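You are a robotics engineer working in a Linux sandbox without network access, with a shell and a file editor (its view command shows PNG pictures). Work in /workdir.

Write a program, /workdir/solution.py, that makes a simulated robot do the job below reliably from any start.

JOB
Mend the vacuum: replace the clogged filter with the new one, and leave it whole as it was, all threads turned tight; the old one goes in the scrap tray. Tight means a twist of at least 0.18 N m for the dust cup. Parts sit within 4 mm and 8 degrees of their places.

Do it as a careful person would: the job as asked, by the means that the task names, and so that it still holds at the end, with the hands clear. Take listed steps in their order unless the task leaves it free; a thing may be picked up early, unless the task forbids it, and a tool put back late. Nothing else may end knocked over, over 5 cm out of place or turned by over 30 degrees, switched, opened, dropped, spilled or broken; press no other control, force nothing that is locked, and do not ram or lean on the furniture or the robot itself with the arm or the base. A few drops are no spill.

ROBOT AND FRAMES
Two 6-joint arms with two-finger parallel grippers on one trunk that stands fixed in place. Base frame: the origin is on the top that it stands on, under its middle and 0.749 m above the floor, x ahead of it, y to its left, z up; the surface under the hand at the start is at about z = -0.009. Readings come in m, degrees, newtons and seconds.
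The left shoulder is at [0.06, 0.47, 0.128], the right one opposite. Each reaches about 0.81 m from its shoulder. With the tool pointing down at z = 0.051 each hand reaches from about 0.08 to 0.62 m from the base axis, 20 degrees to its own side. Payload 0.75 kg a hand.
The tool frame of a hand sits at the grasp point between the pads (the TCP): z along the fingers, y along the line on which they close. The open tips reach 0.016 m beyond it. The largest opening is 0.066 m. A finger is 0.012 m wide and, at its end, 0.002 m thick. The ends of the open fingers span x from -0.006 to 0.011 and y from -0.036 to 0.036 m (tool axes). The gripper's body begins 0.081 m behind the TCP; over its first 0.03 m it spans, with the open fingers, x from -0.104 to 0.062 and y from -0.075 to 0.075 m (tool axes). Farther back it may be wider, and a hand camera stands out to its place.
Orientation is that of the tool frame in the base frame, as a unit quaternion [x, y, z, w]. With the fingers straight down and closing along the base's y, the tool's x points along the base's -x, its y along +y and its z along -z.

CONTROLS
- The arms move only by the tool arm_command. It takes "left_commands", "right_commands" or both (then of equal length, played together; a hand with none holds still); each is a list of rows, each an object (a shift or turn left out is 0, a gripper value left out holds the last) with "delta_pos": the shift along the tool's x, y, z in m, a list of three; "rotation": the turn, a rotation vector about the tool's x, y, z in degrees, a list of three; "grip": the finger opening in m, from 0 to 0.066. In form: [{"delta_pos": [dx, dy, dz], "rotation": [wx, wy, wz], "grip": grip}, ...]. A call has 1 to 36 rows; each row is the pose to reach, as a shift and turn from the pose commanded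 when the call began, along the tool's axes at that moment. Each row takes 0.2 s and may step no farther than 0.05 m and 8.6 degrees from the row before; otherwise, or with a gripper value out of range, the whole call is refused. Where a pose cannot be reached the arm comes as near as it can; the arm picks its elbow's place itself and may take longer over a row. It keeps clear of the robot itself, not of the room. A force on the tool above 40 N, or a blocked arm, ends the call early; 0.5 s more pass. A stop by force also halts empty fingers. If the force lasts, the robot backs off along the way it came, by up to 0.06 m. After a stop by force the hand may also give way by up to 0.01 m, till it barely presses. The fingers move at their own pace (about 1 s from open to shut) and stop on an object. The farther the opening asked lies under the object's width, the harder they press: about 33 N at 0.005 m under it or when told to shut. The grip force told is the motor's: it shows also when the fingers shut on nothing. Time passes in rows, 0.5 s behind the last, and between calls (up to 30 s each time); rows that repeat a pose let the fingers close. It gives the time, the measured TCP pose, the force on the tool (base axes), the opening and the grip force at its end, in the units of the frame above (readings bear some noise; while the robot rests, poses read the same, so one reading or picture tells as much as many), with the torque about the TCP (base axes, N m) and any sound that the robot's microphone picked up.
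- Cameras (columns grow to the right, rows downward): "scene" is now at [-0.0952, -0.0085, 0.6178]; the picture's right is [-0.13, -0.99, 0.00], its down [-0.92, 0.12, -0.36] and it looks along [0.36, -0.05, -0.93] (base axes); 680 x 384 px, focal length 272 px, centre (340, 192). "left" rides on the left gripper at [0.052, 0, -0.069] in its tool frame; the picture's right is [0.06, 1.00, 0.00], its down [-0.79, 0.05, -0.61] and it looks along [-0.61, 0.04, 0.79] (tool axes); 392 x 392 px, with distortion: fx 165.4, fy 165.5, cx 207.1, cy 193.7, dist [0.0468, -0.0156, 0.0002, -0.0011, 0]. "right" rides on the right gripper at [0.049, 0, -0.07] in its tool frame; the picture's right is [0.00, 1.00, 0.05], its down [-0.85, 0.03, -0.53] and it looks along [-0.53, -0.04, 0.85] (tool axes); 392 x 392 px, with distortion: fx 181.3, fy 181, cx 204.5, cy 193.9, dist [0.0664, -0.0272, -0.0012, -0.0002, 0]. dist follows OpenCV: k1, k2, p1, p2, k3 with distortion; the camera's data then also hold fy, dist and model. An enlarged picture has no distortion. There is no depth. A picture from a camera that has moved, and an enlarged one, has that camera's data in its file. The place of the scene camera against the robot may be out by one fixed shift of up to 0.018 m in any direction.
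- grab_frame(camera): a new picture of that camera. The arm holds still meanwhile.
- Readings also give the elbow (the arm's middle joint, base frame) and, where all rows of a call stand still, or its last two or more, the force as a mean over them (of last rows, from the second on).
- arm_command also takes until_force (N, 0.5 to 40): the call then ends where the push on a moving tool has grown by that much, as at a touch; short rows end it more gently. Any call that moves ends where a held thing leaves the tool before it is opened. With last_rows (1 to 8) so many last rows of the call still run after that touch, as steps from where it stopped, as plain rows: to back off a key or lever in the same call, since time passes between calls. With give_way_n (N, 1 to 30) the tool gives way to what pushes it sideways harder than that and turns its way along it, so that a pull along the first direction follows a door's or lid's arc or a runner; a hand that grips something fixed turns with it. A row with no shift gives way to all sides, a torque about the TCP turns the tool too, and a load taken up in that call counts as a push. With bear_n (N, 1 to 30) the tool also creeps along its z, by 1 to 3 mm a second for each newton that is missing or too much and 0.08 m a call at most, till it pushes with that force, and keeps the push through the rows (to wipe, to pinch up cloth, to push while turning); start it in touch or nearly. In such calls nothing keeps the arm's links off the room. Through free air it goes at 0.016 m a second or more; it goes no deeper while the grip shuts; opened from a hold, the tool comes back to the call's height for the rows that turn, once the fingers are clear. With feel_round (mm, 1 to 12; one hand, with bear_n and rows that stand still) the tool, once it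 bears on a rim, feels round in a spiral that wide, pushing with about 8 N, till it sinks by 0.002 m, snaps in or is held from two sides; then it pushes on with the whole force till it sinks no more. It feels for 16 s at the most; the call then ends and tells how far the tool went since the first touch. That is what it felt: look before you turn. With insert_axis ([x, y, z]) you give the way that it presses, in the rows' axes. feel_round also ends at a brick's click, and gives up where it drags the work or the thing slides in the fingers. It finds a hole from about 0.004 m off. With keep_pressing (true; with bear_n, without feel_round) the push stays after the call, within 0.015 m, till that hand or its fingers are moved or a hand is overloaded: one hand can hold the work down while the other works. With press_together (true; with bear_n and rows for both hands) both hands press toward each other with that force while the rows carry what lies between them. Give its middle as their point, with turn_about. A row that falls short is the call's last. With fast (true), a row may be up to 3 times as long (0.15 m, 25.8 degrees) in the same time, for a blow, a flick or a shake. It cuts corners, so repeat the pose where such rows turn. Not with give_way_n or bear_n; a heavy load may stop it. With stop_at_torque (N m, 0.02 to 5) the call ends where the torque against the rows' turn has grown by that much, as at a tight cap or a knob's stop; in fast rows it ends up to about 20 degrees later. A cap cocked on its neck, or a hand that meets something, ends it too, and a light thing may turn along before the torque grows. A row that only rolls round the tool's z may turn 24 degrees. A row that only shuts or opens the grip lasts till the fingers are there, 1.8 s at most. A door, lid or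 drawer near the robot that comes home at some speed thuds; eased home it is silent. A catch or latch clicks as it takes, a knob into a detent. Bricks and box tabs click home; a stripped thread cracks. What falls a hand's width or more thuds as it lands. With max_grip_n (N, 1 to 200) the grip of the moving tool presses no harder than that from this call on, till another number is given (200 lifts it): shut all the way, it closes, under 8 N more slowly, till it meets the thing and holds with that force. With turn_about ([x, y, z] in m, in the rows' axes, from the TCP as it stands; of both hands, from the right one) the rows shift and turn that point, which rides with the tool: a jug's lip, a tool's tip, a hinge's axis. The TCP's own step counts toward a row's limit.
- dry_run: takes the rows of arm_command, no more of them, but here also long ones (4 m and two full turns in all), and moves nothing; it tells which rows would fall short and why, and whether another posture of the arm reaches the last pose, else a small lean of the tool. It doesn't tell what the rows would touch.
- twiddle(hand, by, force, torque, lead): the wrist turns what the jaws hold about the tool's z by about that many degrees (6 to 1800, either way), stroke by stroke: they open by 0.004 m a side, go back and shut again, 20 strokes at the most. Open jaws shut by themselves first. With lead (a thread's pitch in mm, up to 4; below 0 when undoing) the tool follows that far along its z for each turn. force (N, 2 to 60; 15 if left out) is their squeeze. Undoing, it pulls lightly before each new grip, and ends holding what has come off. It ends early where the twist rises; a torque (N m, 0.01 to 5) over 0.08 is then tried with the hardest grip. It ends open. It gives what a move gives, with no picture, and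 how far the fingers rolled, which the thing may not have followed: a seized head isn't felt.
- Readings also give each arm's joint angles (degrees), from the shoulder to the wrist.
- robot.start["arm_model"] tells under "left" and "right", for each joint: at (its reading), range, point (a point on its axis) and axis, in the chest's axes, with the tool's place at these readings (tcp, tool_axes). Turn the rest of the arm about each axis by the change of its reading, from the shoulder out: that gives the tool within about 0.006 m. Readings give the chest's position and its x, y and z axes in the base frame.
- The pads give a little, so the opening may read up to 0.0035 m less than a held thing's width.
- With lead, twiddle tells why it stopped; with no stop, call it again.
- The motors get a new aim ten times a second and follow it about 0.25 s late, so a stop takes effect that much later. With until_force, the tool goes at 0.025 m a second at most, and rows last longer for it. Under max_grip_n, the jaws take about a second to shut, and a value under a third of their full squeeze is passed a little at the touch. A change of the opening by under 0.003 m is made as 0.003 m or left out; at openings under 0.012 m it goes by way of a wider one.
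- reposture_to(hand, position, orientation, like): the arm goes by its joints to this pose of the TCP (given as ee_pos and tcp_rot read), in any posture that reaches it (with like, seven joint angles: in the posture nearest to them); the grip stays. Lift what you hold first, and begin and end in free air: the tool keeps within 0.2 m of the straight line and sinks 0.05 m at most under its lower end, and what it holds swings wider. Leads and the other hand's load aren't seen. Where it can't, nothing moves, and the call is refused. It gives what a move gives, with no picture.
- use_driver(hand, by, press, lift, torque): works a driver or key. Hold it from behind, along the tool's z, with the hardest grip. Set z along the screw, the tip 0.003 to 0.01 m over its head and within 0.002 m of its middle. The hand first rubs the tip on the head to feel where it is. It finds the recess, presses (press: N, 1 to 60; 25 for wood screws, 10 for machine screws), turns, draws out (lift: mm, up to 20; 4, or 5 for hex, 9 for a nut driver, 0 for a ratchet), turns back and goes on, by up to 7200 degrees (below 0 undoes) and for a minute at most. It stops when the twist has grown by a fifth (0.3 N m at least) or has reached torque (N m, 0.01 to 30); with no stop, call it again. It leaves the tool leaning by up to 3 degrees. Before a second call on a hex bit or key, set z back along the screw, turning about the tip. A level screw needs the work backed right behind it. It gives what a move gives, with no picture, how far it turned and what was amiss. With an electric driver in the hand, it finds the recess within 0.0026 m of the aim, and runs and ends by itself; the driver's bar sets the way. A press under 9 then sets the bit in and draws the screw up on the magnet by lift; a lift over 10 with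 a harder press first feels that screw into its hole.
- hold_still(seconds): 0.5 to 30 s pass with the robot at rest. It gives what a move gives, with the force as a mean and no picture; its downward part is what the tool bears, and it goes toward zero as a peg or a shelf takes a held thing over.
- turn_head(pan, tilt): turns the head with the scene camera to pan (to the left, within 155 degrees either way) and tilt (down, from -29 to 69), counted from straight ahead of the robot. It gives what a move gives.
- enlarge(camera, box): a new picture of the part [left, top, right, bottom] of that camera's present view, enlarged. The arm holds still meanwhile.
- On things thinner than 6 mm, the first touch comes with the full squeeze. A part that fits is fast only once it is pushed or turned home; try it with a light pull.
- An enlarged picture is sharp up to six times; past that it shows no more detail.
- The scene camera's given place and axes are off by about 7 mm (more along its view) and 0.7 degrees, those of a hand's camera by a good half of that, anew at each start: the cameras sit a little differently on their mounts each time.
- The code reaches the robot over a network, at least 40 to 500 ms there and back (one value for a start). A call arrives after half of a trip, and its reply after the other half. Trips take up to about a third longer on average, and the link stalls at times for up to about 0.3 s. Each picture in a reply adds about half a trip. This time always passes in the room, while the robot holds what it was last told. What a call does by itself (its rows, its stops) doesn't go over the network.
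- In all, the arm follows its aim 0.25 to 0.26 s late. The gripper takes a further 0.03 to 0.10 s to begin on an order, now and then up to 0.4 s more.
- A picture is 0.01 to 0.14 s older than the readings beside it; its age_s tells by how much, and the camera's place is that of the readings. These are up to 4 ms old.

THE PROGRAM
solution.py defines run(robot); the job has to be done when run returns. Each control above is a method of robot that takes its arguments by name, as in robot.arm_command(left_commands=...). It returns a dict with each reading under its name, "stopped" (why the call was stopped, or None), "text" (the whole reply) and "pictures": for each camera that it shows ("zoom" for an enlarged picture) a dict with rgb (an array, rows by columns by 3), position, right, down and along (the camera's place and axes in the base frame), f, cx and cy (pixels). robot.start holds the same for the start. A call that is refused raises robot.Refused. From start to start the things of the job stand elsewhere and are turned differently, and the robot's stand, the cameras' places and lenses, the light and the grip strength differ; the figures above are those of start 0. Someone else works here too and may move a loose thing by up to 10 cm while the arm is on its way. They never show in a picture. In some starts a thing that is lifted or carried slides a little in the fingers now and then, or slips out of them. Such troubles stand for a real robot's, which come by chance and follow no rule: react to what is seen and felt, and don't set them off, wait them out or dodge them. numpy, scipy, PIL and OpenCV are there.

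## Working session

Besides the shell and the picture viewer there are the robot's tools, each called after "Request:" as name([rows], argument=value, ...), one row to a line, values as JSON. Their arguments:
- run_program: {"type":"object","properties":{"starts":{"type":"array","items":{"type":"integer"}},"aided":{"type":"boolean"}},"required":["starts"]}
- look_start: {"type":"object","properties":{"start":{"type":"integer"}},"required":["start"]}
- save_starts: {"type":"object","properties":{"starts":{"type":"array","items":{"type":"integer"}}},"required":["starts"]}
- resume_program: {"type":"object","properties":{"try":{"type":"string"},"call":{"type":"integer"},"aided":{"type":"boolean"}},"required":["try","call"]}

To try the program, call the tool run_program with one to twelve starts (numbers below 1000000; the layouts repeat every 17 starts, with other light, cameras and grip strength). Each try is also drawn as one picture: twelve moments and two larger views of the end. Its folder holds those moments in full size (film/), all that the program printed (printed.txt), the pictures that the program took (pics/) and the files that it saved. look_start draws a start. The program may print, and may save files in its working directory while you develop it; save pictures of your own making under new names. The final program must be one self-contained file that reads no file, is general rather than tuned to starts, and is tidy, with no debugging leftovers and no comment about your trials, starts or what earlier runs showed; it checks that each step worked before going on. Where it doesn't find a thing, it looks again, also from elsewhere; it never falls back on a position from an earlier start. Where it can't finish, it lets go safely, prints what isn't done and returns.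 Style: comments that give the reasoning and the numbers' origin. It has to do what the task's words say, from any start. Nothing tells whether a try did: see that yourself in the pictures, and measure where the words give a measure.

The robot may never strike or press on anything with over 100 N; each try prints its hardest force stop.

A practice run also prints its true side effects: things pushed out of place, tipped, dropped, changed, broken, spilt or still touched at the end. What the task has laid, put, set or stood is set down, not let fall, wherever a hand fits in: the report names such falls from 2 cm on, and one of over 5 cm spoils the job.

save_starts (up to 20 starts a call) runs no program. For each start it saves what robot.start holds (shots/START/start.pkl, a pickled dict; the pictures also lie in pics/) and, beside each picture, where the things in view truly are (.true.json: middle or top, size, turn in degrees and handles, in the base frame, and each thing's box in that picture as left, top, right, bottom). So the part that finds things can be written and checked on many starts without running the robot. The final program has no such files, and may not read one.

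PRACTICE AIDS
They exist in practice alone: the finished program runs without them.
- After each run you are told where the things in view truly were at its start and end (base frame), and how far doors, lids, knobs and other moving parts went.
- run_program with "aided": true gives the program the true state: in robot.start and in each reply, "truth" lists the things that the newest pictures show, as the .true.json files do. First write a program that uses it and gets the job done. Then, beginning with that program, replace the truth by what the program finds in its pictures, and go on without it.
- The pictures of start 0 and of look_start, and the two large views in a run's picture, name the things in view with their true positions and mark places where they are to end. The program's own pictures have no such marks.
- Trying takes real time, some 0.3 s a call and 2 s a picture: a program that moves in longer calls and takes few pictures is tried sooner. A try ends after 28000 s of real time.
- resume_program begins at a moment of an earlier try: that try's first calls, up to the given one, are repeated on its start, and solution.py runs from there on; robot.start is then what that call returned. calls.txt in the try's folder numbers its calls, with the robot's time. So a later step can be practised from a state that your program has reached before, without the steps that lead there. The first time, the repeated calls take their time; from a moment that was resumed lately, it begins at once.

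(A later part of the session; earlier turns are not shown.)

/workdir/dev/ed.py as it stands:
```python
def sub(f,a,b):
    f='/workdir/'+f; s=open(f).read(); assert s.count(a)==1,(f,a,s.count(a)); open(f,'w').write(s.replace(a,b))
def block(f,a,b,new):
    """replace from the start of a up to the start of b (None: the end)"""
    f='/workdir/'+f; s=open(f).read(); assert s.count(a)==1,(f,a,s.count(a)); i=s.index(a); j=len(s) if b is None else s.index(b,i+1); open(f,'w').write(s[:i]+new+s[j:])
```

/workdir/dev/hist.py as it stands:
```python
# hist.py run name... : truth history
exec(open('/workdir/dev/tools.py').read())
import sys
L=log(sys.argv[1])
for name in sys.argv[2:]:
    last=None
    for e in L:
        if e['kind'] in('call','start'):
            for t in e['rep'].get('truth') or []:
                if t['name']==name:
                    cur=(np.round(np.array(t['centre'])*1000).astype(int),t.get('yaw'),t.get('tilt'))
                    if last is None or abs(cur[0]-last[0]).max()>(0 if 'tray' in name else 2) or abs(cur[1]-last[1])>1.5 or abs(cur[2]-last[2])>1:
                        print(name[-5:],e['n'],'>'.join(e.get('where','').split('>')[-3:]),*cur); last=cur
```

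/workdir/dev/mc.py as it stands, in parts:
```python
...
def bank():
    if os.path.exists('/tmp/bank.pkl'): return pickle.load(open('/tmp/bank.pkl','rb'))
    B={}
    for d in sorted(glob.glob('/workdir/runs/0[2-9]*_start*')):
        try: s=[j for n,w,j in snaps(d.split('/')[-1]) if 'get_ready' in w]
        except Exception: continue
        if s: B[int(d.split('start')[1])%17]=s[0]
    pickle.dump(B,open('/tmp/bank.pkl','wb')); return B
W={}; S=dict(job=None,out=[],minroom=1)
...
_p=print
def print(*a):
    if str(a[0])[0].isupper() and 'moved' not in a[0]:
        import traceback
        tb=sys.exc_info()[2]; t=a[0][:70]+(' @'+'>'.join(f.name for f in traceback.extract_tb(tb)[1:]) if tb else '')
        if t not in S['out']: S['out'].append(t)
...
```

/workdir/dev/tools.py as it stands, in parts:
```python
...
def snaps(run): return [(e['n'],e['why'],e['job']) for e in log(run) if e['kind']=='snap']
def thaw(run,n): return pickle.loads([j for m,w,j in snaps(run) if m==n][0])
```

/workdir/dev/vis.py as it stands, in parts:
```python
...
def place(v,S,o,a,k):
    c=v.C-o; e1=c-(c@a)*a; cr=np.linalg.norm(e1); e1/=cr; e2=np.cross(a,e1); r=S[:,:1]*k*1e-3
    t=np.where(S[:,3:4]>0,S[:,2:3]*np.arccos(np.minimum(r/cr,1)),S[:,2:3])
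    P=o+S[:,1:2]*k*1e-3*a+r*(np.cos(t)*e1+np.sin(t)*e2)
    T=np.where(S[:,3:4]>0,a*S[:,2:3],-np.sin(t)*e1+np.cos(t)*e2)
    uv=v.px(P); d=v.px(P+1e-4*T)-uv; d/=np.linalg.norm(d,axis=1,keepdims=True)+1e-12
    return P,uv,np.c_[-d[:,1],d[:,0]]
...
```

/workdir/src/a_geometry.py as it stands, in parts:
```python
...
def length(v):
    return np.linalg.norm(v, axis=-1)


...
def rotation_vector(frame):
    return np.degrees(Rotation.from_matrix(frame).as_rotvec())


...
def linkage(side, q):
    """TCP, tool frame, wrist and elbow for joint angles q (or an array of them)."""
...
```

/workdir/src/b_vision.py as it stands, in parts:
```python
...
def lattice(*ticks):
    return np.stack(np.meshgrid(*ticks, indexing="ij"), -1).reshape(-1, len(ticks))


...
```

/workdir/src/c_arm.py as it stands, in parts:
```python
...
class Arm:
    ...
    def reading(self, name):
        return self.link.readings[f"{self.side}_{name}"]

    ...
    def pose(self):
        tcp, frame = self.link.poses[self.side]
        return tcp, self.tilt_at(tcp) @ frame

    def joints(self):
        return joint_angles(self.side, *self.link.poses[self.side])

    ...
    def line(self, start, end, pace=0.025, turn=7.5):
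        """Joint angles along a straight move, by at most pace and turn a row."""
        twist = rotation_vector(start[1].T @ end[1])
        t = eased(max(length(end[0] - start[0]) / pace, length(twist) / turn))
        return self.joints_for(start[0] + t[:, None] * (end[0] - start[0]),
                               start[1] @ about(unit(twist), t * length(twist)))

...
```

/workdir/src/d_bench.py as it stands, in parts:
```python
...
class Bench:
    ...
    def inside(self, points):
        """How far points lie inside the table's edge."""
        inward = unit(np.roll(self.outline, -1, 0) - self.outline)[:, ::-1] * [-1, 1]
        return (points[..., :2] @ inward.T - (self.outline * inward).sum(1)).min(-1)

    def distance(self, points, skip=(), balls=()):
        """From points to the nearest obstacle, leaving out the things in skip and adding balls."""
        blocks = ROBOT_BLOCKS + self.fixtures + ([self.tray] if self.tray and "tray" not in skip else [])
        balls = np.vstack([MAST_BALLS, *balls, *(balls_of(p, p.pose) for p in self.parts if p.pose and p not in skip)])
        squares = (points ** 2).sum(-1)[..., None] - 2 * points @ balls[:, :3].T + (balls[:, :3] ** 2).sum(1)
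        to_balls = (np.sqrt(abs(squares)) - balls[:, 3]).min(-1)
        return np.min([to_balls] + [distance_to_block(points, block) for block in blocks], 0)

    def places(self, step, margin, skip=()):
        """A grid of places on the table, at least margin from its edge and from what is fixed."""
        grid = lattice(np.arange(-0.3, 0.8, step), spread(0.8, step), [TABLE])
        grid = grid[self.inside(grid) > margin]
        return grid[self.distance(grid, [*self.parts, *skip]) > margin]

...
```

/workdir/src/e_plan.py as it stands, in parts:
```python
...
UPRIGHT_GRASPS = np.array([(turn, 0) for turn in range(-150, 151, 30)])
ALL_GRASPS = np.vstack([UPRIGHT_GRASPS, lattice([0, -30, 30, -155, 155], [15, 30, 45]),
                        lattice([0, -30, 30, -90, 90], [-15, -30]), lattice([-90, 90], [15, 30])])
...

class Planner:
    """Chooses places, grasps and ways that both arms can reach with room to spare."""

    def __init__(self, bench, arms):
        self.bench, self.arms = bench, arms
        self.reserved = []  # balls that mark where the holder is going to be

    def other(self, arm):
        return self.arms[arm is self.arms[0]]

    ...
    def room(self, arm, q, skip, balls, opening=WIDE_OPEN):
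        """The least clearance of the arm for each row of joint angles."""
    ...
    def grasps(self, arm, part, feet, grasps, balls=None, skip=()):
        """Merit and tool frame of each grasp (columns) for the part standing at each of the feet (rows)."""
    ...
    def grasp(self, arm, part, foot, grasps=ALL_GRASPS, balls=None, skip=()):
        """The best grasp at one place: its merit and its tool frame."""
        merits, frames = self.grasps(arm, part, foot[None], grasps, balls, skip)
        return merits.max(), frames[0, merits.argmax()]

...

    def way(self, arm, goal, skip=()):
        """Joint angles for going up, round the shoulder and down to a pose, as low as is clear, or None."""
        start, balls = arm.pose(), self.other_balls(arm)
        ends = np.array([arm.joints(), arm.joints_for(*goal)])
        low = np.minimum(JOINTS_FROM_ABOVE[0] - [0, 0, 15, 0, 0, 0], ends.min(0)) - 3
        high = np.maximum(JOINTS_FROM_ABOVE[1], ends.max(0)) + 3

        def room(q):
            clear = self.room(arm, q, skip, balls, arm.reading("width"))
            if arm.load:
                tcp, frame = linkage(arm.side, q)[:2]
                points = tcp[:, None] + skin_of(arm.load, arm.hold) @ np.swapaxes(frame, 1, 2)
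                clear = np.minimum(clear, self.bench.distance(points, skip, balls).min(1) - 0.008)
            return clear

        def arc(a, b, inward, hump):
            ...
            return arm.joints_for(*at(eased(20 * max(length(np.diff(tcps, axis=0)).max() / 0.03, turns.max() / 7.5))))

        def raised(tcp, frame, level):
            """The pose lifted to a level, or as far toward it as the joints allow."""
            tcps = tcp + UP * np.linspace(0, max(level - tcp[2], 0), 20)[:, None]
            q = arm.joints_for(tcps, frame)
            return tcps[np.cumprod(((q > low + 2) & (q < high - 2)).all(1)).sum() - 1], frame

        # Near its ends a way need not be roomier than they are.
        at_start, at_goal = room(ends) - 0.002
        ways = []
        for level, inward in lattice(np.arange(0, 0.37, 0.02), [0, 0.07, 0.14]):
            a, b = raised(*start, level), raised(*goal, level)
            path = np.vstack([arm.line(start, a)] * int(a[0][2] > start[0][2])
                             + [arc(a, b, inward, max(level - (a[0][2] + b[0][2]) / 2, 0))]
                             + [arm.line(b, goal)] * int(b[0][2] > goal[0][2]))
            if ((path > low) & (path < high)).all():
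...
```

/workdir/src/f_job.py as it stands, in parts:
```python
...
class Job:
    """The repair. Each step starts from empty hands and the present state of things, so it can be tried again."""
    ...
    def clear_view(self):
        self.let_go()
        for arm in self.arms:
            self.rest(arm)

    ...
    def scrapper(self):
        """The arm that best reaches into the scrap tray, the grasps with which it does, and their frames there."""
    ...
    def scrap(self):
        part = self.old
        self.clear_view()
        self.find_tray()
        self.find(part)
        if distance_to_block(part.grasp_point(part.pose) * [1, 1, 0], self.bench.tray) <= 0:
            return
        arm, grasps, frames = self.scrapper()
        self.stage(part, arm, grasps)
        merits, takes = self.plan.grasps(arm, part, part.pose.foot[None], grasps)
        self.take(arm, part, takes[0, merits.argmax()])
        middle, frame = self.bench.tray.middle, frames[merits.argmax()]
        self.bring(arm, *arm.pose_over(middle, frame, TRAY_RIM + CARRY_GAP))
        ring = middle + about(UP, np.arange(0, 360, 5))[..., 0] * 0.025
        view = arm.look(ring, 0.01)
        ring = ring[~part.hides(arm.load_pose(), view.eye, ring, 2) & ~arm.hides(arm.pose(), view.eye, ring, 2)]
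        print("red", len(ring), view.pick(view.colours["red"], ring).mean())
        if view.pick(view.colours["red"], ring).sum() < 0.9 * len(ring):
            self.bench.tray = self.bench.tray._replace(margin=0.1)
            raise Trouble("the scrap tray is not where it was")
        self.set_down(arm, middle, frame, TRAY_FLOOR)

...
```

Request:
run_program(starts=[17,18,20,26,28,30,31,33,35,36,37,38], aided=true)

```text
start 17: the program ran to its end; ended at 777 s after 470 calls; force stops 0; side effects: none; picture: runs/023_start17/film.png
truly, at the start (base frame, m): vacuum body middle [0.078, 0.271, 0.038], turned 139.0 degrees; new filter middle [0.064, 0.133, 0.015], turned -154.0 degrees; steel filter cage middle [0.078, 0.271, 0.108], turned 139.0 degrees; dust cup middle [0.078, 0.271, 0.127], turned -139.0 degrees; scrap tray inside top [0.081, -0.281, -0.005], turned 94.0 degrees; scrap tray middle [0.081, -0.281, 0.005], turned 94.0 degrees
truly, at the end (base frame, m): vacuum body middle [0.079, 0.27, 0.038], turned 140.0 degrees; steel filter cage middle [0.079, 0.27, 0.108], turned 138.0 degrees; dust cup middle [0.079, 0.27, 0.126], turned -87.0 degrees; clogged filter middle [0.081, -0.268, 0.019], turned -160.0 degrees; scrap tray inside top [0.081, -0.281, -0.005], turned 94.0 degrees; scrap tray middle [0.081, -0.281, 0.005], turned 94.0 degrees
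[214 354s] Trouble: the new filter is not where it was.
solution.py:1707: RuntimeWarning: Mean of empty slice.
  print("red", len(ring), view.pick(view.colours["red"], ring).mean())
  ret = ret.dtype.type(ret / rcount)

start 18: the program ran to its end; ended at 1352 s after 780 calls; force stops 0; side effects: none; picture: runs/023_start18/film.png
truly, at the start (base frame, m): vacuum body middle [0.204, -0.076, 0.048], turned -118.0 degrees; new filter middle [0.153, -0.208, 0.023], turned 69.0 degrees; steel filter cage middle [0.204, -0.076, 0.12], turned -118.0 degrees; dust cup middle [0.204, -0.076, 0.139], turned -118.0 degrees; clogged filter middle [0.204, -0.076, 0.113], turned -118.0 degrees; scrap tray inside top [0.115, 0.217, 0.003], turned -89.0 degrees; vacuum leaflet middle [0.353, 0.049, 0.129], turned -79.0 degrees; scrap tray middle [0.115, 0.217, 0.012], turned -89.0 degrees
truly, at the end (base frame, m): vacuum body middle [0.201, -0.078, 0.048], turned -119.0 degrees; new filter middle [0.201, -0.078, 0.113], turned 72.0 degrees; steel filter cage middle [0.202, -0.079, 0.12], turned -138.0 degrees; dust cup middle [0.201, -0.078, 0.139], turned -91.0 degrees; clogged filter middle [0.087, -0.277, 0.023], turned -142.0 degrees; scrap tray inside top [0.115, 0.217, 0.003], turned -89.0 degrees; scrap tray middle [0.115, 0.217, 0.012], turned -89.0 degrees; vacuum leaflet middle [0.353, 0.049, 0.129], turned -79.0 degrees
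[410 717s] Trouble: the clogged filter is out of reach.
[482 840s] Trouble: the clogged filter is out of reach.
[553 967s] Trouble: the clogged filter is out of reach.
[623 1089s] Trouble: the clogged filter is out of reach.
[698 1218s] Trouble: the clogged filter is out of reach.
[776 1349s] Trouble: the clogged filter is out of reach.
[780 1352s] Not done: put the clogged filter in the scrap tray; leave the vacuum in its place.

start 20: the program ran to its end; ended at 637 s after 355 calls; force stops 0; side effects: none; picture: runs/023_start20/film.png
truly, at the start (base frame, m): vacuum body middle [0.316, -0.107, 0.041], turned -144.0 degrees; new filter middle [0.491, -0.3, 0.016], turned 160.0 degrees; steel filter cage middle [0.316, -0.107, 0.113], turned -144.0 degrees; dust cup middle [0.316, -0.107, 0.131], turned -144.0 degrees; clogged filter middle [0.316, -0.107, 0.106], turned -144.0 degrees; scrap tray inside top [0.198, 0.318, -0.005], turned -126.0 degrees; scrap tray middle [0.198, 0.318, 0.005], turned -126.0 degrees
truly, at the end (base frame, m): vacuum body middle [0.319, -0.108, 0.041], turned -142.0 degrees; new filter middle [0.319, -0.108, 0.106], turned -107.0 degrees; steel filter cage middle [0.319, -0.107, 0.113], turned -169.0 degrees; dust cup middle [0.319, -0.108, 0.131], turned -160.0 degrees; clogged filter middle [0.198, 0.318, 0.02], turned -109.0 degrees; scrap tray inside top [0.198, 0.318, -0.005], turned -126.0 degrees; scrap tray middle [0.198, 0.318, 0.005], turned -126.0 degrees

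start 26: the program ran to its end; ended at 865 s after 486 calls; force stops 0; side effects: none; picture: runs/023_start26/film.png
truly, at the start (base frame, m): vacuum body middle [0.259, -0.031, 0.039], turned -55.0 degrees; new filter middle [0.19, -0.461, 0.017], turned 54.0 degrees; steel filter cage middle [0.259, -0.031, 0.102], turned -55.0 degrees; dust cup middle [0.259, -0.031, 0.118], turned -55.0 degrees; clogged filter middle [0.259, -0.031, 0.096], turned -55.0 degrees; scrap tray inside top [0.358, 0.288, 0.0], turned -96.0 degrees; vacuum leaflet middle [0.517, -0.146, 0.121], turned -100.0 degrees; scrap tray middle [0.358, 0.288, 0.009], turned -96.0 degrees
truly, at the end (base frame, m): vacuum body middle [0.257, -0.034, 0.039], turned -54.0 degrees; new filter middle [0.257, -0.034, 0.096], turned 167.0 degrees; steel filter cage middle [0.258, -0.034, 0.102], turned -53.0 degrees; dust cup middle [0.257, -0.034, 0.118], turned -80.0 degrees; clogged filter middle [0.362, 0.281, 0.021], turned 101.0 degrees; scrap tray inside top [0.359, 0.288, 0.0], turned -96.0 degrees; scrap tray middle [0.359, 0.288, 0.009], turned -96.0 degrees
[64 92s] Trouble: the new filter is not where it was.

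start 28: the program ran to its end; ended at 960 s after 491 calls; force stops 0; side effects: none; picture: runs/023_start28/film.png
truly, at the start (base frame, m): vacuum body middle [0.306, -0.255, 0.04], turned -122.0 degrees; new filter middle [0.286, -0.068, 0.017], turned -24.0 degrees; steel filter cage middle [0.306, -0.255, 0.108], turned -122.0 degrees; dust cup middle [0.306, -0.255, 0.126], turned -45.0 degrees; clogged filter middle [0.306, -0.255, 0.101], turned -122.0 degrees; scrap tray inside top [0.258, 0.075, -0.003], turned 166.0 degrees
truly, at the end (base frame, m): vacuum body middle [0.306, -0.256, 0.04], turned -123.0 degrees; new filter middle [0.306, -0.256, 0.101], turned 108.0 degrees; steel filter cage middle [0.305, -0.257, 0.108], turned -130.0 degrees; dust cup middle [0.306, -0.256, 0.126], turned -122.0 degrees; clogged filter middle [0.259, 0.086, 0.021], turned 168.0 degrees; scrap tray inside top [0.259, 0.074, -0.003], turned 166.0 degrees

start 30: the program ran to its end; ended at 660 s after 407 calls; force stops 0; side effects: none; picture: runs/023_start30/film.png
truly, at the start (base frame, m): vacuum body middle [0.316, -0.323, 0.039], turned -59.0 degrees; new filter middle [0.235, -0.501, 0.016], turned -126.0 degrees; steel filter cage middle [0.316, -0.323, 0.105], turned -59.0 degrees; dust cup middle [0.316, -0.323, 0.123], turned 53.0 degrees; scrap tray inside top [0.109, 0.276, -0.003], turned -134.0 degrees; scrap tray middle [0.109, 0.276, 0.007], turned -134.0 degrees
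truly, at the end (base frame, m): vacuum body middle [0.317, -0.323, 0.039], turned -59.0 degrees; new filter middle [0.317, -0.323, 0.098], turned -12.0 degrees; steel filter cage middle [0.317, -0.323, 0.105], turned -56.0 degrees; dust cup middle [0.317, -0.323, 0.122], turned 50.0 degrees; clogged filter middle [0.106, 0.269, 0.02], turned 20.0 degrees; scrap tray inside top [0.109, 0.276, -0.003], turned -134.0 degrees; scrap tray middle [0.109, 0.276, 0.007], turned -134.0 degrees

start 31: the program ran to its end; ended at 762 s after 387 calls; force stops 0; side effects: none; picture: runs/023_start31/film.png
truly, at the start (base frame, m): vacuum body middle [0.135, -0.243, 0.044], turned -81.0 degrees; new filter middle [0.088, -0.278, 0.021], turned 104.0 degrees; steel filter cage middle [0.135, -0.243, 0.112], turned -81.0 degrees; dust cup middle [0.135, -0.243, 0.13], turned -81.0 degrees; clogged filter middle [0.135, -0.243, 0.106], turned -81.0 degrees; scrap tray inside top [0.272, 0.273, 0.002], turned -92.0 degrees; vacuum leaflet middle [0.482, -0.267, 0.121], turned -97.0 degrees; scrap tray middle [0.272, 0.273, 0.012], turned -92.0 degrees
truly, at the end (base frame, m): vacuum body middle [0.135, -0.246, 0.044], turned -80.0 degrees; new filter middle [0.136, -0.246, 0.106], turned 134.0 degrees; steel filter cage middle [0.136, -0.246, 0.112], turned -73.0 degrees; dust cup middle [0.135, -0.246, 0.13], turned -104.0 degrees; clogged filter middle [0.273, 0.275, 0.025], turned -102.0 degrees; scrap tray inside top [0.272, 0.273, 0.002], turned -92.0 degrees; vacuum leaflet middle [0.482, -0.267, 0.121], turned -97.0 degrees; scrap tray middle [0.272, 0.273, 0.012], turned -92.0 degrees

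start 33: the program ran to its end; ended at 994 s after 437 calls; force stops 0; side effects: none; picture: runs/023_start33/film.png
truly, at the start (base frame, m): vacuum body middle [0.298, -0.003, 0.042], turned -81.0 degrees; new filter middle [0.286, -0.196, 0.02], turned -50.0 degrees; steel filter cage middle [0.298, -0.003, 0.108], turned -81.0 degrees; dust cup middle [0.298, -0.003, 0.126], turned 6.0 degrees; clogged filter middle [0.298, -0.003, 0.102], turned -81.0 degrees; scrap tray inside top [0.109, 0.183, 0.001], turned -89.0 degrees; vacuum leaflet middle [0.519, -0.045, 0.127], turned -100.0 degrees; scrap tray middle [0.109, 0.183, 0.011], turned -89.0 degrees
truly, at the end (base frame, m): vacuum body middle [0.295, -0.008, 0.042], turned -80.0 degrees; new filter middle [0.295, -0.007, 0.102], turned 99.0 degrees; steel filter cage middle [0.296, -0.007, 0.108], turned -83.0 degrees; dust cup middle [0.295, -0.008, 0.125], turned 69.0 degrees; clogged filter middle [0.109, 0.182, 0.024], turned 112.0 degrees; scrap tray inside top [0.109, 0.183, 0.001], turned -89.0 degrees

start 35: the program ran to its end; ended at 1516 s after 823 calls; force stops 0; side effects: none; picture: runs/023_start35/film.png
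truly, at the start (base frame, m): vacuum body middle [0.204, -0.076, 0.048], turned -118.0 degrees; new filter middle [0.153, -0.208, 0.023], turned 69.0 degrees; steel filter cage middle [0.204, -0.076, 0.12], turned -118.0 degrees; dust cup middle [0.204, -0.076, 0.139], turned -118.0 degrees; clogged filter middle [0.204, -0.076, 0.113], turned -118.0 degrees; scrap tray inside top [0.115, 0.217, 0.003], turned -89.0 degrees; vacuum leaflet middle [0.353, 0.049, 0.129], turned -79.0 degrees; scrap tray middle [0.115, 0.217, 0.012], turned -89.0 degrees
truly, at the end (base frame, m): vacuum body middle [0.176, -0.109, 0.048], turned -120.0 degrees; new filter middle [0.177, -0.109, 0.113], turned 38.0 degrees; steel filter cage middle [0.176, -0.109, 0.12], turned -121.0 degrees; dust cup middle [0.176, -0.109, 0.139], turned -8.0 degrees; clogged filter middle [0.345, -0.301, 0.023], turned -91.0 degrees; scrap tray inside top [0.115, 0.217, 0.003], turned -89.0 degrees; scrap tray middle [0.115, 0.217, 0.012], turned -89.0 degrees; vacuum leaflet middle [0.353, 0.049, 0.129], turned -79.0 degrees
[269 505s] Trouble: the dust cup has slid in the fingers.
[479 903s] Trouble: the clogged filter is out of reach.
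[544 1022s] Trouble: the clogged filter is out of reach.
[613 1144s] Trouble: the clogged filter is out of reach.
[679 1264s] Trouble: the clogged filter is out of reach.
[750 1390s] Trouble: the clogged filter is out of reach.
[819 1512s] Trouble: the clogged filter is out of reach.
[823 1516s] Not done: put the clogged filter in the scrap tray; leave the vacuum in its place.

start 36: the program ran to its end; ended at 666 s after 408 calls; force stops 0; side effects: none; picture: runs/023_start36/film.png
truly, at the start (base frame, m): vacuum body middle [0.174, -0.064, 0.04], turned -87.0 degrees; new filter middle [0.072, -0.117, 0.016], turned 15.0 degrees; steel filter cage middle [0.174, -0.064, 0.112], turned -87.0 degrees; dust cup middle [0.174, -0.064, 0.132], turned 39.0 degrees; scrap tray inside top [0.437, 0.265, -0.005], turned -130.0 degrees; vacuum leaflet middle [0.39, -0.083, 0.119], turned -102.0 degrees; scrap tray middle [0.437, 0.265, 0.005], turned -130.0 degrees
truly, at the end (base frame, m): vacuum body middle [0.176, -0.063, 0.04], turned -86.0 degrees; new filter middle [0.176, -0.063, 0.105], turned 26.0 degrees; steel filter cage middle [0.177, -0.062, 0.112], turned -82.0 degrees; dust cup middle [0.176, -0.063, 0.131], turned 64.0 degrees; clogged filter middle [0.429, 0.259, 0.02], turned 56.0 degrees; scrap tray inside top [0.438, 0.264, -0.005], turned -130.0 degrees; vacuum leaflet middle [0.39, -0.083, 0.119], turned -102.0 degrees; scrap tray middle [0.438, 0.264, 0.005], turned -130.0 degrees

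start 37: the program ran to its end; ended at 691 s after 386 calls; force stops 0; side effects: none; picture: runs/023_start37/film.png
truly, at the start (base frame, m): vacuum body middle [0.316, -0.107, 0.041], turned -144.0 degrees; new filter middle [0.491, -0.3, 0.016], turned 160.0 degrees; steel filter cage middle [0.316, -0.107, 0.113], turned -144.0 degrees; dust cup middle [0.316, -0.107, 0.131], turned -144.0 degrees; clogged filter middle [0.316, -0.107, 0.106], turned -144.0 degrees; scrap tray inside top [0.198, 0.318, -0.005], turned -126.0 degrees; vacuum leaflet middle [0.529, 0.063, 0.124], turned -91.0 degrees; scrap tray middle [0.198, 0.318, 0.005], turned -126.0 degrees
truly, at the end (base frame, m): vacuum body middle [0.319, -0.107, 0.041], turned -143.0 degrees; new filter middle [0.319, -0.107, 0.106], turned -138.0 degrees; steel filter cage middle [0.319, -0.107, 0.113], turned -171.0 degrees; dust cup middle [0.319, -0.107, 0.131], turned -165.0 degrees; clogged filter middle [0.199, 0.319, 0.02], turned -109.0 degrees; scrap tray inside top [0.198, 0.318, -0.005], turned -126.0 degrees; scrap tray middle [0.198, 0.318, 0.005], turned -126.0 degrees

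start 38: the program ran to its end; ended at 948 s after 504 calls; force stops 0; side effects: none; picture: runs/023_start38/film.png
truly, at the start (base frame, m): vacuum body middle [0.232, -0.108, 0.047], turned -89.0 degrees; new filter middle [0.371, 0.039, 0.023], turned 118.0 degrees; steel filter cage middle [0.232, -0.108, 0.118], turned -89.0 degrees; dust cup middle [0.232, -0.108, 0.137], turned -11.0 degrees; clogged filter middle [0.232, -0.108, 0.111], turned -89.0 degrees; scrap tray inside top [0.301, 0.373, 0.003], turned -76.0 degrees; vacuum leaflet middle [0.524, 0.115, 0.129], turned -80.0 degrees; scrap tray middle [0.301, 0.373, 0.013], turned -76.0 degrees
truly, at the end (base frame, m): vacuum body middle [0.232, -0.11, 0.047], turned -90.0 degrees; new filter middle [0.232, -0.11, 0.111], turned -153.0 degrees; steel filter cage middle [0.232, -0.112, 0.118], turned -79.0 degrees; dust cup middle [0.232, -0.11, 0.137], turned 67.0 degrees; clogged filter middle [0.3, 0.368, 0.027], turned 71.0 degrees; scrap tray inside top [0.301, 0.373, 0.003], turned -76.0 degrees; scrap tray middle [0.301, 0.373, 0.013], turned -76.0 degrees
[211 394s] Trouble: the new filter is not where it was.
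```

```bash
cd /workdir; for r in runs/023_*; do echo "$r $(grep -E '## (turned|top up|red)' $r/trace.txt | cut -c3-44 | tr '\n' ' ')"; done; python3 dev/hist.py 023_start35 'dust cup' | grep -E 'tighten|unscrew|insert'; python3 dev/hist.py 023_start18 'dust cup' | grep -E 'tighten|unscrew|insert'
```

```text
runs/023_start17  top up [0, 0.36, 0.4]  turned 459.92346987939493 -0.000186466907  red 0 nan 
runs/023_start18  top up [0, 0.29, 0.32, 0.37, 0.34]  turned 475.17004105310053 9.0736137868085 
runs/023_start20  top up [0, 0.33, 0.37]  turned 609.7794974835309 0.00046044631980  red 49 1.0 
runs/023_start26  top up [0, 0.33, 0.28, 0.35, 0.36]  turned 534.6884804950206 0.00052821714197  red 20 1.0 
runs/023_start28  top up [0, 0.34, 0.39]  turned 595.1421509013826 -0.0006526553672  red 55 1.0 
runs/023_start30  top up [0, 0.36, 0.36]  turned 521.9064826391746 -0.0004727120622  red 48 1.0 
runs/023_start31  top up [0, 0.3, 0.39, 0.37]  turned 538.3134615748669 -0.0001684410035  red 25 1.0 
runs/023_start33  top up [0, 0.35, 0.37]  turned 461.244164957424 -0.00086109151692  red 38 1.0 
runs/023_start35  top up [0, 0.28, 0.4, 0.35]  turned 479.7444505813598 -0.0001241644374 
runs/023_start36  top up [0, 0.32, 0.38, 0.4]  turned 492.7329453133324 -0.0002480354861  red 54 1.0 
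runs/023_start37  top up [0, 0.26, 0.31, 0.4, 0.38]  turned 609.3560439087992 0.00032762436558  red 47 1.0 
runs/023_start38  top up [0, 0.39, 0.44]  turned 438.0027815514046 -0.0006373530544  red 35 1.0 
t cup 82 remove>unscrew>go [ 179 -107  140] -39.0 1
t cup 87 remove>unscrew>go [ 180 -108  141] 41.0 1
t cup 92 remove>unscrew>go [ 180 -108  141] 122.0 1
t cup 98 remove>unscrew>go [ 180 -108  142] -158.0 0
t cup 103 remove>unscrew>go [ 179 -108  143] -79.0 0
t cup 108 remove>unscrew>go [ 180 -108  143] 1.0 0
t cup 114 remove>unscrew>go [ 180 -108  144] 81.0 0
t cup 121 unscrew>regrip>grip [ 180 -108  143] 81.0 0
t cup 126 remove>unscrew>go [ 180 -108  144] 161.0 0
t cup 322 insert>bring>travel [ 175 -111  227] 118.0 2
t cup 324 insert>settle>go [ 174 -111  205] 118.0 1
t cup 326 insert>settle>go [ 174 -111  159] 118.0 1
t cup 328 insert>settle>go [ 175 -111  156] 118.0 1
t cup 330 insert>press_down>go [ 176 -111  153] 118.0 1
t cup 331 install>insert>press_down [ 175 -111  150] 118.0 1
t cup 333 install>insert>press_down [ 175 -111  146] 119.0 1
t cup 334 install>insert>press_down [ 176 -111  144] 119.0 3
t cup 335 install>insert>press_down [ 176 -110  144] 118.0 1
t cup 361 tighten>twist [ 177 -109  143] 45.0 0
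t cup 367 tighten>twist [ 177 -110  142] -31.0 0
t cup 372 tighten>twist [ 177 -109  141] -104.0 0
t cup 377 tighten>twist [ 177 -109  141] -179.0 0
t cup 382 tighten>twist [ 177 -109  140] 107.0 0
t cup 387 tighten>twist [ 177 -109  139] 32.0 0
t cup 392 tighten>twist [ 176 -109  139] -3.0 0
t cup 394 tighten>top_up>twist [ 176 -109  139] -5.0 0
t cup 395 tighten>top_up>twist [ 176 -109  139] -7.0 0
t cup 65 remove>unscrew>go [202 -77 140] -39.0 0
t cup 70 remove>unscrew>go [201 -77 141] 41.0 0
t cup 75 remove>unscrew>go [201 -77 141] 121.0 0
t cup 80 remove>unscrew>go [202 -77 142] -159.0 0
t cup 85 remove>unscrew>go [202 -77 142] -79.0 0
t cup 90 remove>unscrew>go [202 -77 143] 1.0 0
t cup 95 remove>unscrew>go [202 -77 143] 81.0 0
t cup 251 insert>bring>travel [202 -78 229] 34.0 1
t cup 254 insert>settle>go [201 -79 209] 34.0 1
t cup 256 insert>settle>go [202 -79 159] 35.0 0
t cup 259 insert>press_down>go [201 -79 156] 35.0 0
t cup 260 install>insert>press_down [201 -79 153] 35.0 0
t cup 262 install>insert>press_down [201 -79 149] 35.0 0
t cup 263 install>insert>press_down [201 -78 145] 35.0 0
t cup 288 tighten>twist [200 -78 143] -39.0 0
t cup 293 tighten>twist [201 -78 142] -114.0 0
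t cup 298 tighten>twist [201 -78 141] 172.0 0
t cup 305 tighten>twist [201 -78 141] 97.0 0
t cup 311 tighten>twist [201 -78 140] 23.0 0
t cup 318 tighten>twist [201 -78 139] -52.0 0
t cup 324 tighten>regrip>grip [200 -79 139] -54.0 1
t cup 326 tighten>twist [200 -78 139] -82.0 0
t cup 328 tighten>top_up>twist [200 -78 139] -84.0 0
t cup 329 tighten>top_up>twist [200 -78 139] -87.0 0
t cup 330 tighten>top_up>twist [200 -78 139] -90.0 0
```

```bash
cd /workdir && python3 dev/hist.py 023_start18 'clogged filter' | grep -E 'release|press_down' | head -8; cat > /tmp/q.py <<'E'
exec(open('/workdir/dev/tools.py').read())
for run in ('023_start18','023_start35'):
    n=[n for n,w,j in snaps(run) if 'out of reach' in w][0]
    j=thaw(run,n); arm,g,fr=j.scrapper(); print(run,n,arm.side,g.tolist(),j.bench.tray)
    print('old',j.old.pose.foot,j.plan.grasp(arm,j.old,j.old.pose.foot,g,())[0],j.plan.grasp(arm,j.old,j.old.pose.foot,balls=())[0])
    feet=j.bench.places(.02,.04); feet=feet[(j.bench.inside(feet)>.06)&(feet[:,0]>.01)]
    t=j.plan.grasps(arm,j.old,feet,g,())[0].max(1); ta=j.plan.grasps(arm,j.old,feet,ALL_GRASPS,())[0].max(1)
    o=j.plan.other(arm); u=j.plan.grasps(o,j.old,feet,UPRIGHT_GRASPS,())[0].max(1); a=j.plan.grasps(o,j.old,feet,ALL_GRASPS,())[0].max(1)
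    for i in np.argsort(-np.minimum(ta,a))[:8]: print(feet[i],'taker %.3f any %.3f giver upright %.3f any %.3f'%(t[i],ta[i],u[i],a[i]))
    print(j.vacuum.pose.foot,j.bench.fixtures[0])
E
python3 /tmp/q.py
```

```text
ilter 154 put>set_down>press_down [  86 -280   31] -138.0 1
ilter 155 put>set_down>press_down [  86 -280   28] -138.0 1
ilter 157 put>set_down>press_down [  85 -280   24] -138.0 1
ilter 359 set_down>press_down>go [  88 -278   28] -139.0 1
ilter 361 put>set_down>press_down [  88 -279   24] -139.0 1
ilter 380 put>set_down>press_down [  88 -277   25] -140.0 1
ilter 403 put>set_down>press_down [  88 -276   25] -140.0 2
ilter 406 set_down>release>grip [  88 -275   23] -140.0 0
023_start18 410 left [[-60, 0], [-30, 0], [0, 0], [30, 0], [60, 0], [0, -15], [0, -30], [-30, -15], [-30, -30], [30, -15], [30, -30], [-90, -15], [-90, -30]] Block(middle=array([ 0.1138,  0.2149, -0.006 ]), yaw=0.44485628604888916, half=array([0.051, 0.068]), margin=0, top=0.020999999999999998)
old [ 0.0801 -0.2756 -0.0033] -0.991 -0.991
[ 0.14   0.06  -0.006] taker 0.038 any 0.038 giver upright 0.024 any 0.031
[ 0.16   0.06  -0.006] taker 0.036 any 0.036 giver upright 0.023 any 0.031
[ 0.14   0.04  -0.006] taker 0.034 any 0.034 giver upright 0.030 any 0.030
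[ 0.12   0.08  -0.006] taker 0.043 any 0.043 giver upright 0.018 any 0.030
[ 0.12   0.02  -0.006] taker 0.024 any 0.030 giver upright 0.031 any 0.031
[ 0.12   0.04  -0.006] taker 0.033 any 0.033 giver upright 0.030 any 0.030
[ 0.1    0.04  -0.006] taker 0.021 any 0.036 giver upright 0.029 any 0.030
[ 0.14   0.08  -0.006] taker 0.043 any 0.043 giver upright -1.000 any 0.030
[ 0.196  -0.0794 -0.0011] Block(middle=array([ 0.3628,  0.0556, -0.006 ]), yaw=9, half=(0.1, 0.215), margin=0, top=0.024)
023_start35 479 left [[-60, 0], [-30, 0], [0, 0], [30, 0], [60, 0], [0, -15], [0, -30], [-30, -15], [-30, -30], [30, -15], [30, -30], [-90, -15], [-90, -30]] Block(middle=array([ 0.1131,  0.2161, -0.006 ]), yaw=0.514483630657196, half=array([0.0502, 0.0678]), margin=0, top=0.020999999999999998)
old [ 0.3424 -0.2979 -0.0035] -0.991 -0.991
[ 0.16   0.04  -0.006] taker 0.038 any 0.038 giver upright 0.029 any 0.034
[ 0.18   0.02  -0.006] taker 0.033 any 0.033 giver upright 0.031 any 0.038
[ 0.18   0.04  -0.006] taker 0.036 any 0.036 giver upright 0.025 any 0.033
[ 0.14   0.02  -0.006] taker 0.033 any 0.033 giver upright 0.035 any 0.035
[ 0.16   0.02  -0.006] taker 0.033 any 0.033 giver upright 0.033 any 0.035
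[ 0.12   0.04  -0.006] taker 0.035 any 0.035 giver upright 0.030 any 0.032
[ 0.12   0.02  -0.006] taker 0.033 any 0.033 giver upright 0.031 any 0.031
[ 0.1    0.02  -0.006] taker 0.018 any 0.033 giver upright 0.030 any 0.031
[ 0.1706 -0.1098 -0.0007] Block(middle=array([ 0.3538,  0.0608, -0.006 ]), yaw=12, half=(0.1, 0.215), margin=0, top=0.024)
```

```bash
cd /workdir && cat dev/mc.py; grep -n "scrap>stage" runs/023_start18/trace.txt | head -3 | cut -c1-150
```

```text
# kinematic Monte Carlo of the planner: mc.py seed0 nseeds [layouts]
exec(open('/workdir/dev/tools.py').read())
import sys,os
def bank():
    if os.path.exists('/tmp/bank.pkl'): return pickle.load(open('/tmp/bank.pkl','rb'))
    B={}
    for d in sorted(glob.glob('/workdir/runs/0[2-9]*_start*')):
        try: s=[j for n,w,j in snaps(d.split('/')[-1]) if 'get_ready' in w]
        except Exception: continue
        if s: B[int(d.split('start')[1])%17]=s[0]
    pickle.dump(B,open('/tmp/bank.pkl','wb')); return B
W={}; S=dict(job=None,out=[],minroom=1)
def setq(self,q): self.aim=q; self.link.poses[self.side]=linkage(self.side,q)[:2]
def follow(self,path):
    j=S['job']; path=np.array(path)
    lo=np.array([-170,-105,28,-175,-100,-175]); hi=np.array([170,72,170,175,128,175])
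    if not ((path>lo)&(path<hi)).all(): raise Trouble('LIMIT %s %s'%(self.side,np.round(path[np.argmax(~((path>lo)&(path<hi)).all(1))])))
    if abs(np.diff(path,axis=0)).max(initial=0)>25: S['out'].append('JUMP %.0f %s'%(abs(np.diff(path,axis=0)).max(),sys._getframe(2).f_code.co_name))
    tcp=linkage(self.side,path)[0]
    skip=[p for p in j.bench.parts if p.pose and length((tcp-p.grasp_point(p.pose))[:,:2]).min()<.015]+(['tray'] if length((tcp-j.bench.tray.middle)[:,:2]).min()<.02 else [])
    r=j.plan.room(self,path,skip,[j.plan.other(self).bulk()] if not (j.holding and j.vacuum in skip) else [],self.reading('width')).min()
    if r<S['minroom']: S['minroom']=r; S['at']='>'.join(sys._getframe(k).f_code.co_name for k in (4,3,2))
    setq(self,path[-1])
def grip(self,o):
    j=S['job']; w=o
    if o==0: w=2*S['last'].radius
    self.link.readings[self.side+'_width']=w
def sight(self,part,reach):
    if length(W[part.name].foot-part.pose.foot)>reach+.02: part.pose=None; raise Trouble('moved')
    part.pose=W[part.name]; self.table=part.bottom(part.pose); S['last']=part
def clasp(self,arm,part,pose,frame,screens=()):
    arm.go(part.grasp_point(pose),frame); S['last']=part; arm.grip(0); arm.carry(part,pose); part.pose=None
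def press_down(self,most): self.shift(-UP*.008); return True
_release=Job.release
def release(self,arm): W[arm.load.name]=arm.load_pose(); return _release(self,arm)
def find(self,part):
    if not part.pose: self.clear_view(); part.pose=W[part.name]
    self.last_seen=part.pose.foot
def insert(self,part):
    w=self.worker; self.bring(w,*w.pose_to_put(self.on_body(self.vacuum.shape.height,CARRY_GAP),self.work_frame())); w.go(*w.pose_to_put(self.on_body(part.seat_mm),self.work_frame()))
_hover=Job.hover
def hover(self,arm,part,frame):
    if S['move']==part.name and not (part is self.vacuum and self.holding):
        S['move']=None; rng=S['rng']
        for _ in range(200):
            f=W[part.name].foot+about(UP,rng.uniform(0,360))[:,0]*rng.uniform(.05,.1)
            if self.bench.inside(f)>.05 and self.bench.distance(f+UP*np.array([[.0],[.02],[part.height]]),[part],[a.bulk() for a in self.arms]).min()>part.radius+.015:
                W[part.name]=Pose(f,UP)
                if S['lie']: W[part.name]=Pose(f+UP*part.radius,about(UP,rng.uniform(0,360))[:,0]) if rng.random()<.85 or part.height>.06 else Pose(f+UP*part.height,-UP)
                S['out'].append('%s->%s'%(part.name,np.round(f[:2],2))); break
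    return _hover(self,arm,part,frame)
class FV:
    eye=np.array([0,0,1.]); colours={'red':0}
    def pick(s,l,p): return np.ones(len(p))
Arm.follow=follow; Arm.grip=grip; Arm.sight=sight; Arm.sight_load=lambda s,*a:None; Arm.press_down=press_down; Arm.look=lambda s,*a:FV()
Arm.settle=lambda s,t,f,within=0:s.go(t,f); Arm.reposture=lambda s,t,f:follow(s,np.linspace(s.joints(),s.joints_for(t,f),30))
Job.clasp=clasp; Job.release=release; Job.find=find; Job.insert=insert; Job.hover=hover; Job.unscrew=lambda s:None; Job.tighten=lambda s:None
Job.outermost=lambda s:s.on_body(s.stack[-1].seat_mm); Job.find_tray=Job.look_round=lambda s:None
_p=print
def print(*a):
    if str(a[0])[0].isupper() and 'moved' not in a[0]:
        import traceback
        tb=sys.exc_info()[2]; t=a[0][:70]+(' @'+'>'.join(f.name for f in traceback.extract_tb(tb)[1:]) if tb else '')
        if t not in S['out']: S['out'].append(t)
def one(B,l,seed,lie=False):
    j=pickle.loads(B[l]); rng=np.random.default_rng(seed*100+l)
    fresh=Job.__new__(Job)
    W.clear(); W.update({p.name:p.pose for p in j.bench.parts if p.pose})
    S.update(job=j,out=[],minroom=1,rng=rng,lie=lie,move=rng.choice([p.name for p in j.bench.parts]) if seed else None)
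    j.run(); return j
if __name__=='__main__':
    B=bank(); a=sys.argv[1:]; lie='lie' in a; a=[int(x) for x in a if x!='lie']; n=0
    for seed in range(a[0],a[0]+a[1]):
        for l in a[2:] or sorted(B):
            t=time.time(); one(B,l,seed,lie); n+=1
            if len(S['out'])>(seed>0) or S['minroom']<-.003: _p(l,seed,'%.0fs room %.3f %s'%(time.time()-t,S['minroom'],S['at']),S['out'],flush=True)
    _p(n,'done')
433:346 613s scrap>stage>take>hover>travel r [  78.4 -276.6   90.1] F[ 1 -2  4] T0.03 w65.9 g0
434:347 613s scrap>stage>take>hover>sight>look
436:348 616s scrap>stage>take>hover>go r [  77.  -278.7   79.2] F[0 1 5] T0.1 w65.9 g0
```

View /workdir/runs/023_start18/film/00_0s.png

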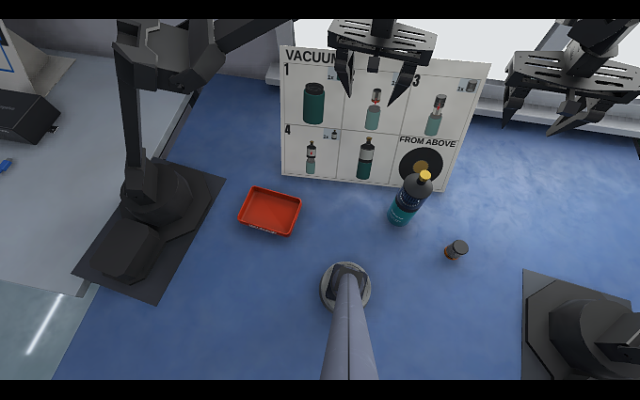

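```bash
cd /workdir && cat > /tmp/e.py <<'E'
exec(open('/workdir/dev/ed.py').read())
block('src/e_plan.py','        # Near its ends a way need not be roomier than they are.',None,'''        def lack(path):
            """By how much a path falls short of 25 mm of room. Near its ends it need not be roomier than they are."""
            tcps = linkage(arm.side, path)[0]
            if ((path < low) | (path > high)).any() or tcps[:, 2].min() < min(start[0][2], goal[0][2]) - 0.002:
                return 1.0
            needed = np.minimum(at_start + 0.15 * length(tcps - start[0]), at_goal + 0.15 * length(tcps - goal[0]))
            return (np.minimum(needed, 0.025) - room(path)).max()

        at_start, at_goal = room(ends) - 0.002
        ways = []
        for level, inward in lattice(np.arange(0, 0.37, 0.02), [0, 0.07, 0.14]):
            a, b = raised(*start, level), raised(*goal, level)
            path = np.vstack([arm.line(start, a)] * int(a[0][2] > start[0][2])
                             + [arc(a, b, inward, max(level - (a[0][2] + b[0][2]) / 2, 0))]
                             + [arm.line(b, goal)] * int(b[0][2] > goal[0][2]))
            ways.append((lack(path), path))
            if ways[-1][0] <= 0:
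                return path
        least, path = min(ways, key=lambda way: way[0] + 2e-5 * len(way[1]))
        if least > 0.006:
            least, path = bent(path, lack)
        return path if least < 0.014 else None


''')
sub('src/e_plan.py','''class Planner:
''','''def bent(path, lack):
    """Bend a path of joint angles here and there, keeping each bend that lessens its lack of room."""
    dice, least = np.random.default_rng(0), lack(path)
    t = np.linspace(0, 1, len(path))[:, None]
    for _ in range(400):
        if least > 0.003:
            bump = np.sin(np.pi * t) * np.exp(-((t - dice.uniform(0, 1)) / dice.uniform(0.15, 0.4)) ** 2)
            tried = path + bump * dice.normal(0, [3, 4, 6, 4, 8, 25]) * dice.uniform(0.2, 1)
            least, path = min((least, path), (lack(tried), tried), key=lambda way: way[0])
    # Rows are added between, so that the bends do not make any row too long.
    count = int(abs(np.diff(path, axis=0)).sum(1).max() / 8) + 1
    return least, np.vstack([*np.linspace(path[:-1], path[1:], count, endpoint=False, axis=1), path[-1]])


class Planner:
''')
sub('src/e_plan.py','def way(self, arm, goal, skip=()):','def way(self, arm, goal):')
sub('src/e_plan.py','clear = self.room(arm, q, skip, balls, arm.reading("width"))','clear = self.room(arm, q, (), balls, arm.reading("width"))')
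sub('src/e_plan.py','self.bench.distance(points, skip, balls).min(1) - 0.008','self.bench.distance(points, (), balls).min(1) - 0.008')
sub('dev/mc.py',"if s: B[int(d.split('start')[1])%17]=s[0]","if s: B[int(d.split('start')[1])]=s[0]")
sub('dev/mc.py',"    fresh=Job.__new__(Job)\n","    j.cup_level=None\n")
sub('dev/mc.py',"    tcp=linkage(self.side,path)[0]\n","    tcp,fr=linkage(self.side,np.vstack([self.joints(),path]))[:2]\n    if sys._getframe(1).f_code.co_name=='travel' and (length(np.diff(tcp,axis=0)).max()>.047 or length(rotation_vector(np.swapaxes(fr[:-1],1,2)@fr[1:])).max()>8.3): S['out'].append('ROW TOO LONG')\n")
E
python3 /tmp/e.py && rm /tmp/bank.pkl && time python3 dev/mc.py 0 1 1 18 35
```

```text
rm: cannot remove '/tmp/bank.pkl': No such file or directory
```

```bash
cd /workdir && time python3 dev/mc.py 0 1 1 18 35; cat > /tmp/q.py <<'E'
import sys; sys.argv=['x']; __name__='m'
exec(open('/workdir/dev/mc.py').read())
for run in ('023_start18','023_start35'):
    n=[n for n,w,j in snaps(run) if 'step scrap' in w][0]
    j=thaw(run,n); W.update({p.name:p.pose for p in j.bench.parts if p.pose}); S.update(job=j,move=None,out=[],minroom=1)
    _b=bent
    def bent(path,lack):
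        t=time.time(); r=_b(path,lack); _p('bent %.3f -> %.3f rows %d -> %d %.1fs'%(lack(path),r[0],len(path),len(r[1]),time.time()-t)); return r
    try: j.scrap(); _p('ok',S['out'],S['minroom'])
    except Trouble as e: _p(e)
    bent=_b
E
python3 /tmp/q.py 2>&1 | tail -20
```

```text
35 0 16s room 0.016 hold_body><lambda>>go ['Trouble: the clogged filter is out of reach. @scrap>stage', 'Not done: put the clogged filter in the scrap tray; leave the vacuum i']
3 done
the clogged filter is out of reach
the clogged filter is out of reach
real	0m31.235s
user	0m28.216s
sys	0m3.693s
```

```bash
cd /workdir && cat > /tmp/e.py <<'E'
exec(open('/workdir/dev/ed.py').read())
sub('src/f_job.py','''        part = self.old
        self.clear_view()
''','''        part = self.old
        self.clear_view()
        self.plan.reserved = []
''')
sub('dev/mc.py',"def one(B,l,seed,lie=False):","""_bent=bent
def bent(path,lack):
    r=_bent(path,lack); S['out'].append('bent %.0f>%.0f'%(1000*lack(path),1000*r[0])); return r
def one(B,l,seed,lie=False):""")
sub('dev/mc.py',"S['out'],flush=True)","str(S['out'])[:420],flush=True)")
E
python3 /tmp/e.py && export OMP_NUM_THREADS=1 OPENBLAS_NUM_THREADS=1 && (timeout 570 python3 dev/mc.py 0 2 > /tmp/m0.txt 2>&1 & timeout 570 python3 dev/mc.py 2 2 > /tmp/m1.txt 2>&1; wait); cat /tmp/m0.txt /tmp/m1.txt
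```

```text
12 1 7s room 0.014 take>clasp>go ['vacuum->[ 0.15 -0.15]', 'bent 17>3', 'bent 17>3']
60 done
16 3 18s room 0.040 take>clasp>go ['vacuum->[0.39 0.03]', 'Trouble: the new filter is out of reach. @get_ready>stage', 'Not done: get the work place ready; take the dust cup off; take the ca']
60 done
```

```bash
cd /workdir && export OMP_NUM_THREADS=1 OPENBLAS_NUM_THREADS=1 && (nohup python3 dev/mc.py 4 12 > /tmp/m0.txt 2>&1 &) ; cat > /tmp/q.py <<'E'
import sys; A=sys.argv[1:]; __name__='m'
exec(open('/workdir/dev/mc.py').read())
_put=Job.put
def put(self,arm,place,frame):
    _p('put',arm.side,arm.load.name,place.round(3),'worker',self.worker.side); _put(self,arm,place,frame)
Job.put=put
_att=Job.attempt
j=one(bank(),int(A[0]),int(A[1]),'lie' in A); _p(S['out']); _p(j.place,j.home,j.bench.tray.middle,j.bench.fixtures[0])
E
python3 /tmp/q.py 16 3 | (head -8; tail -2)
```

```text
put left vacuum [ 0.285  0.165 -0.006] worker left
put right new filter [ 0.3   -0.38  -0.006] worker left
put right new filter [ 0.3   -0.38  -0.006] worker left
put right new filter [ 0.3   -0.38  -0.006] worker left
put right new filter [ 0.3   -0.38  -0.006] worker left
put right new filter [ 0.3   -0.38  -0.006] worker left
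put right new filter [ 0.3   -0.38  -0.006] worker left
put right new filter [ 0.3   -0.38  -0.006] worker left
```

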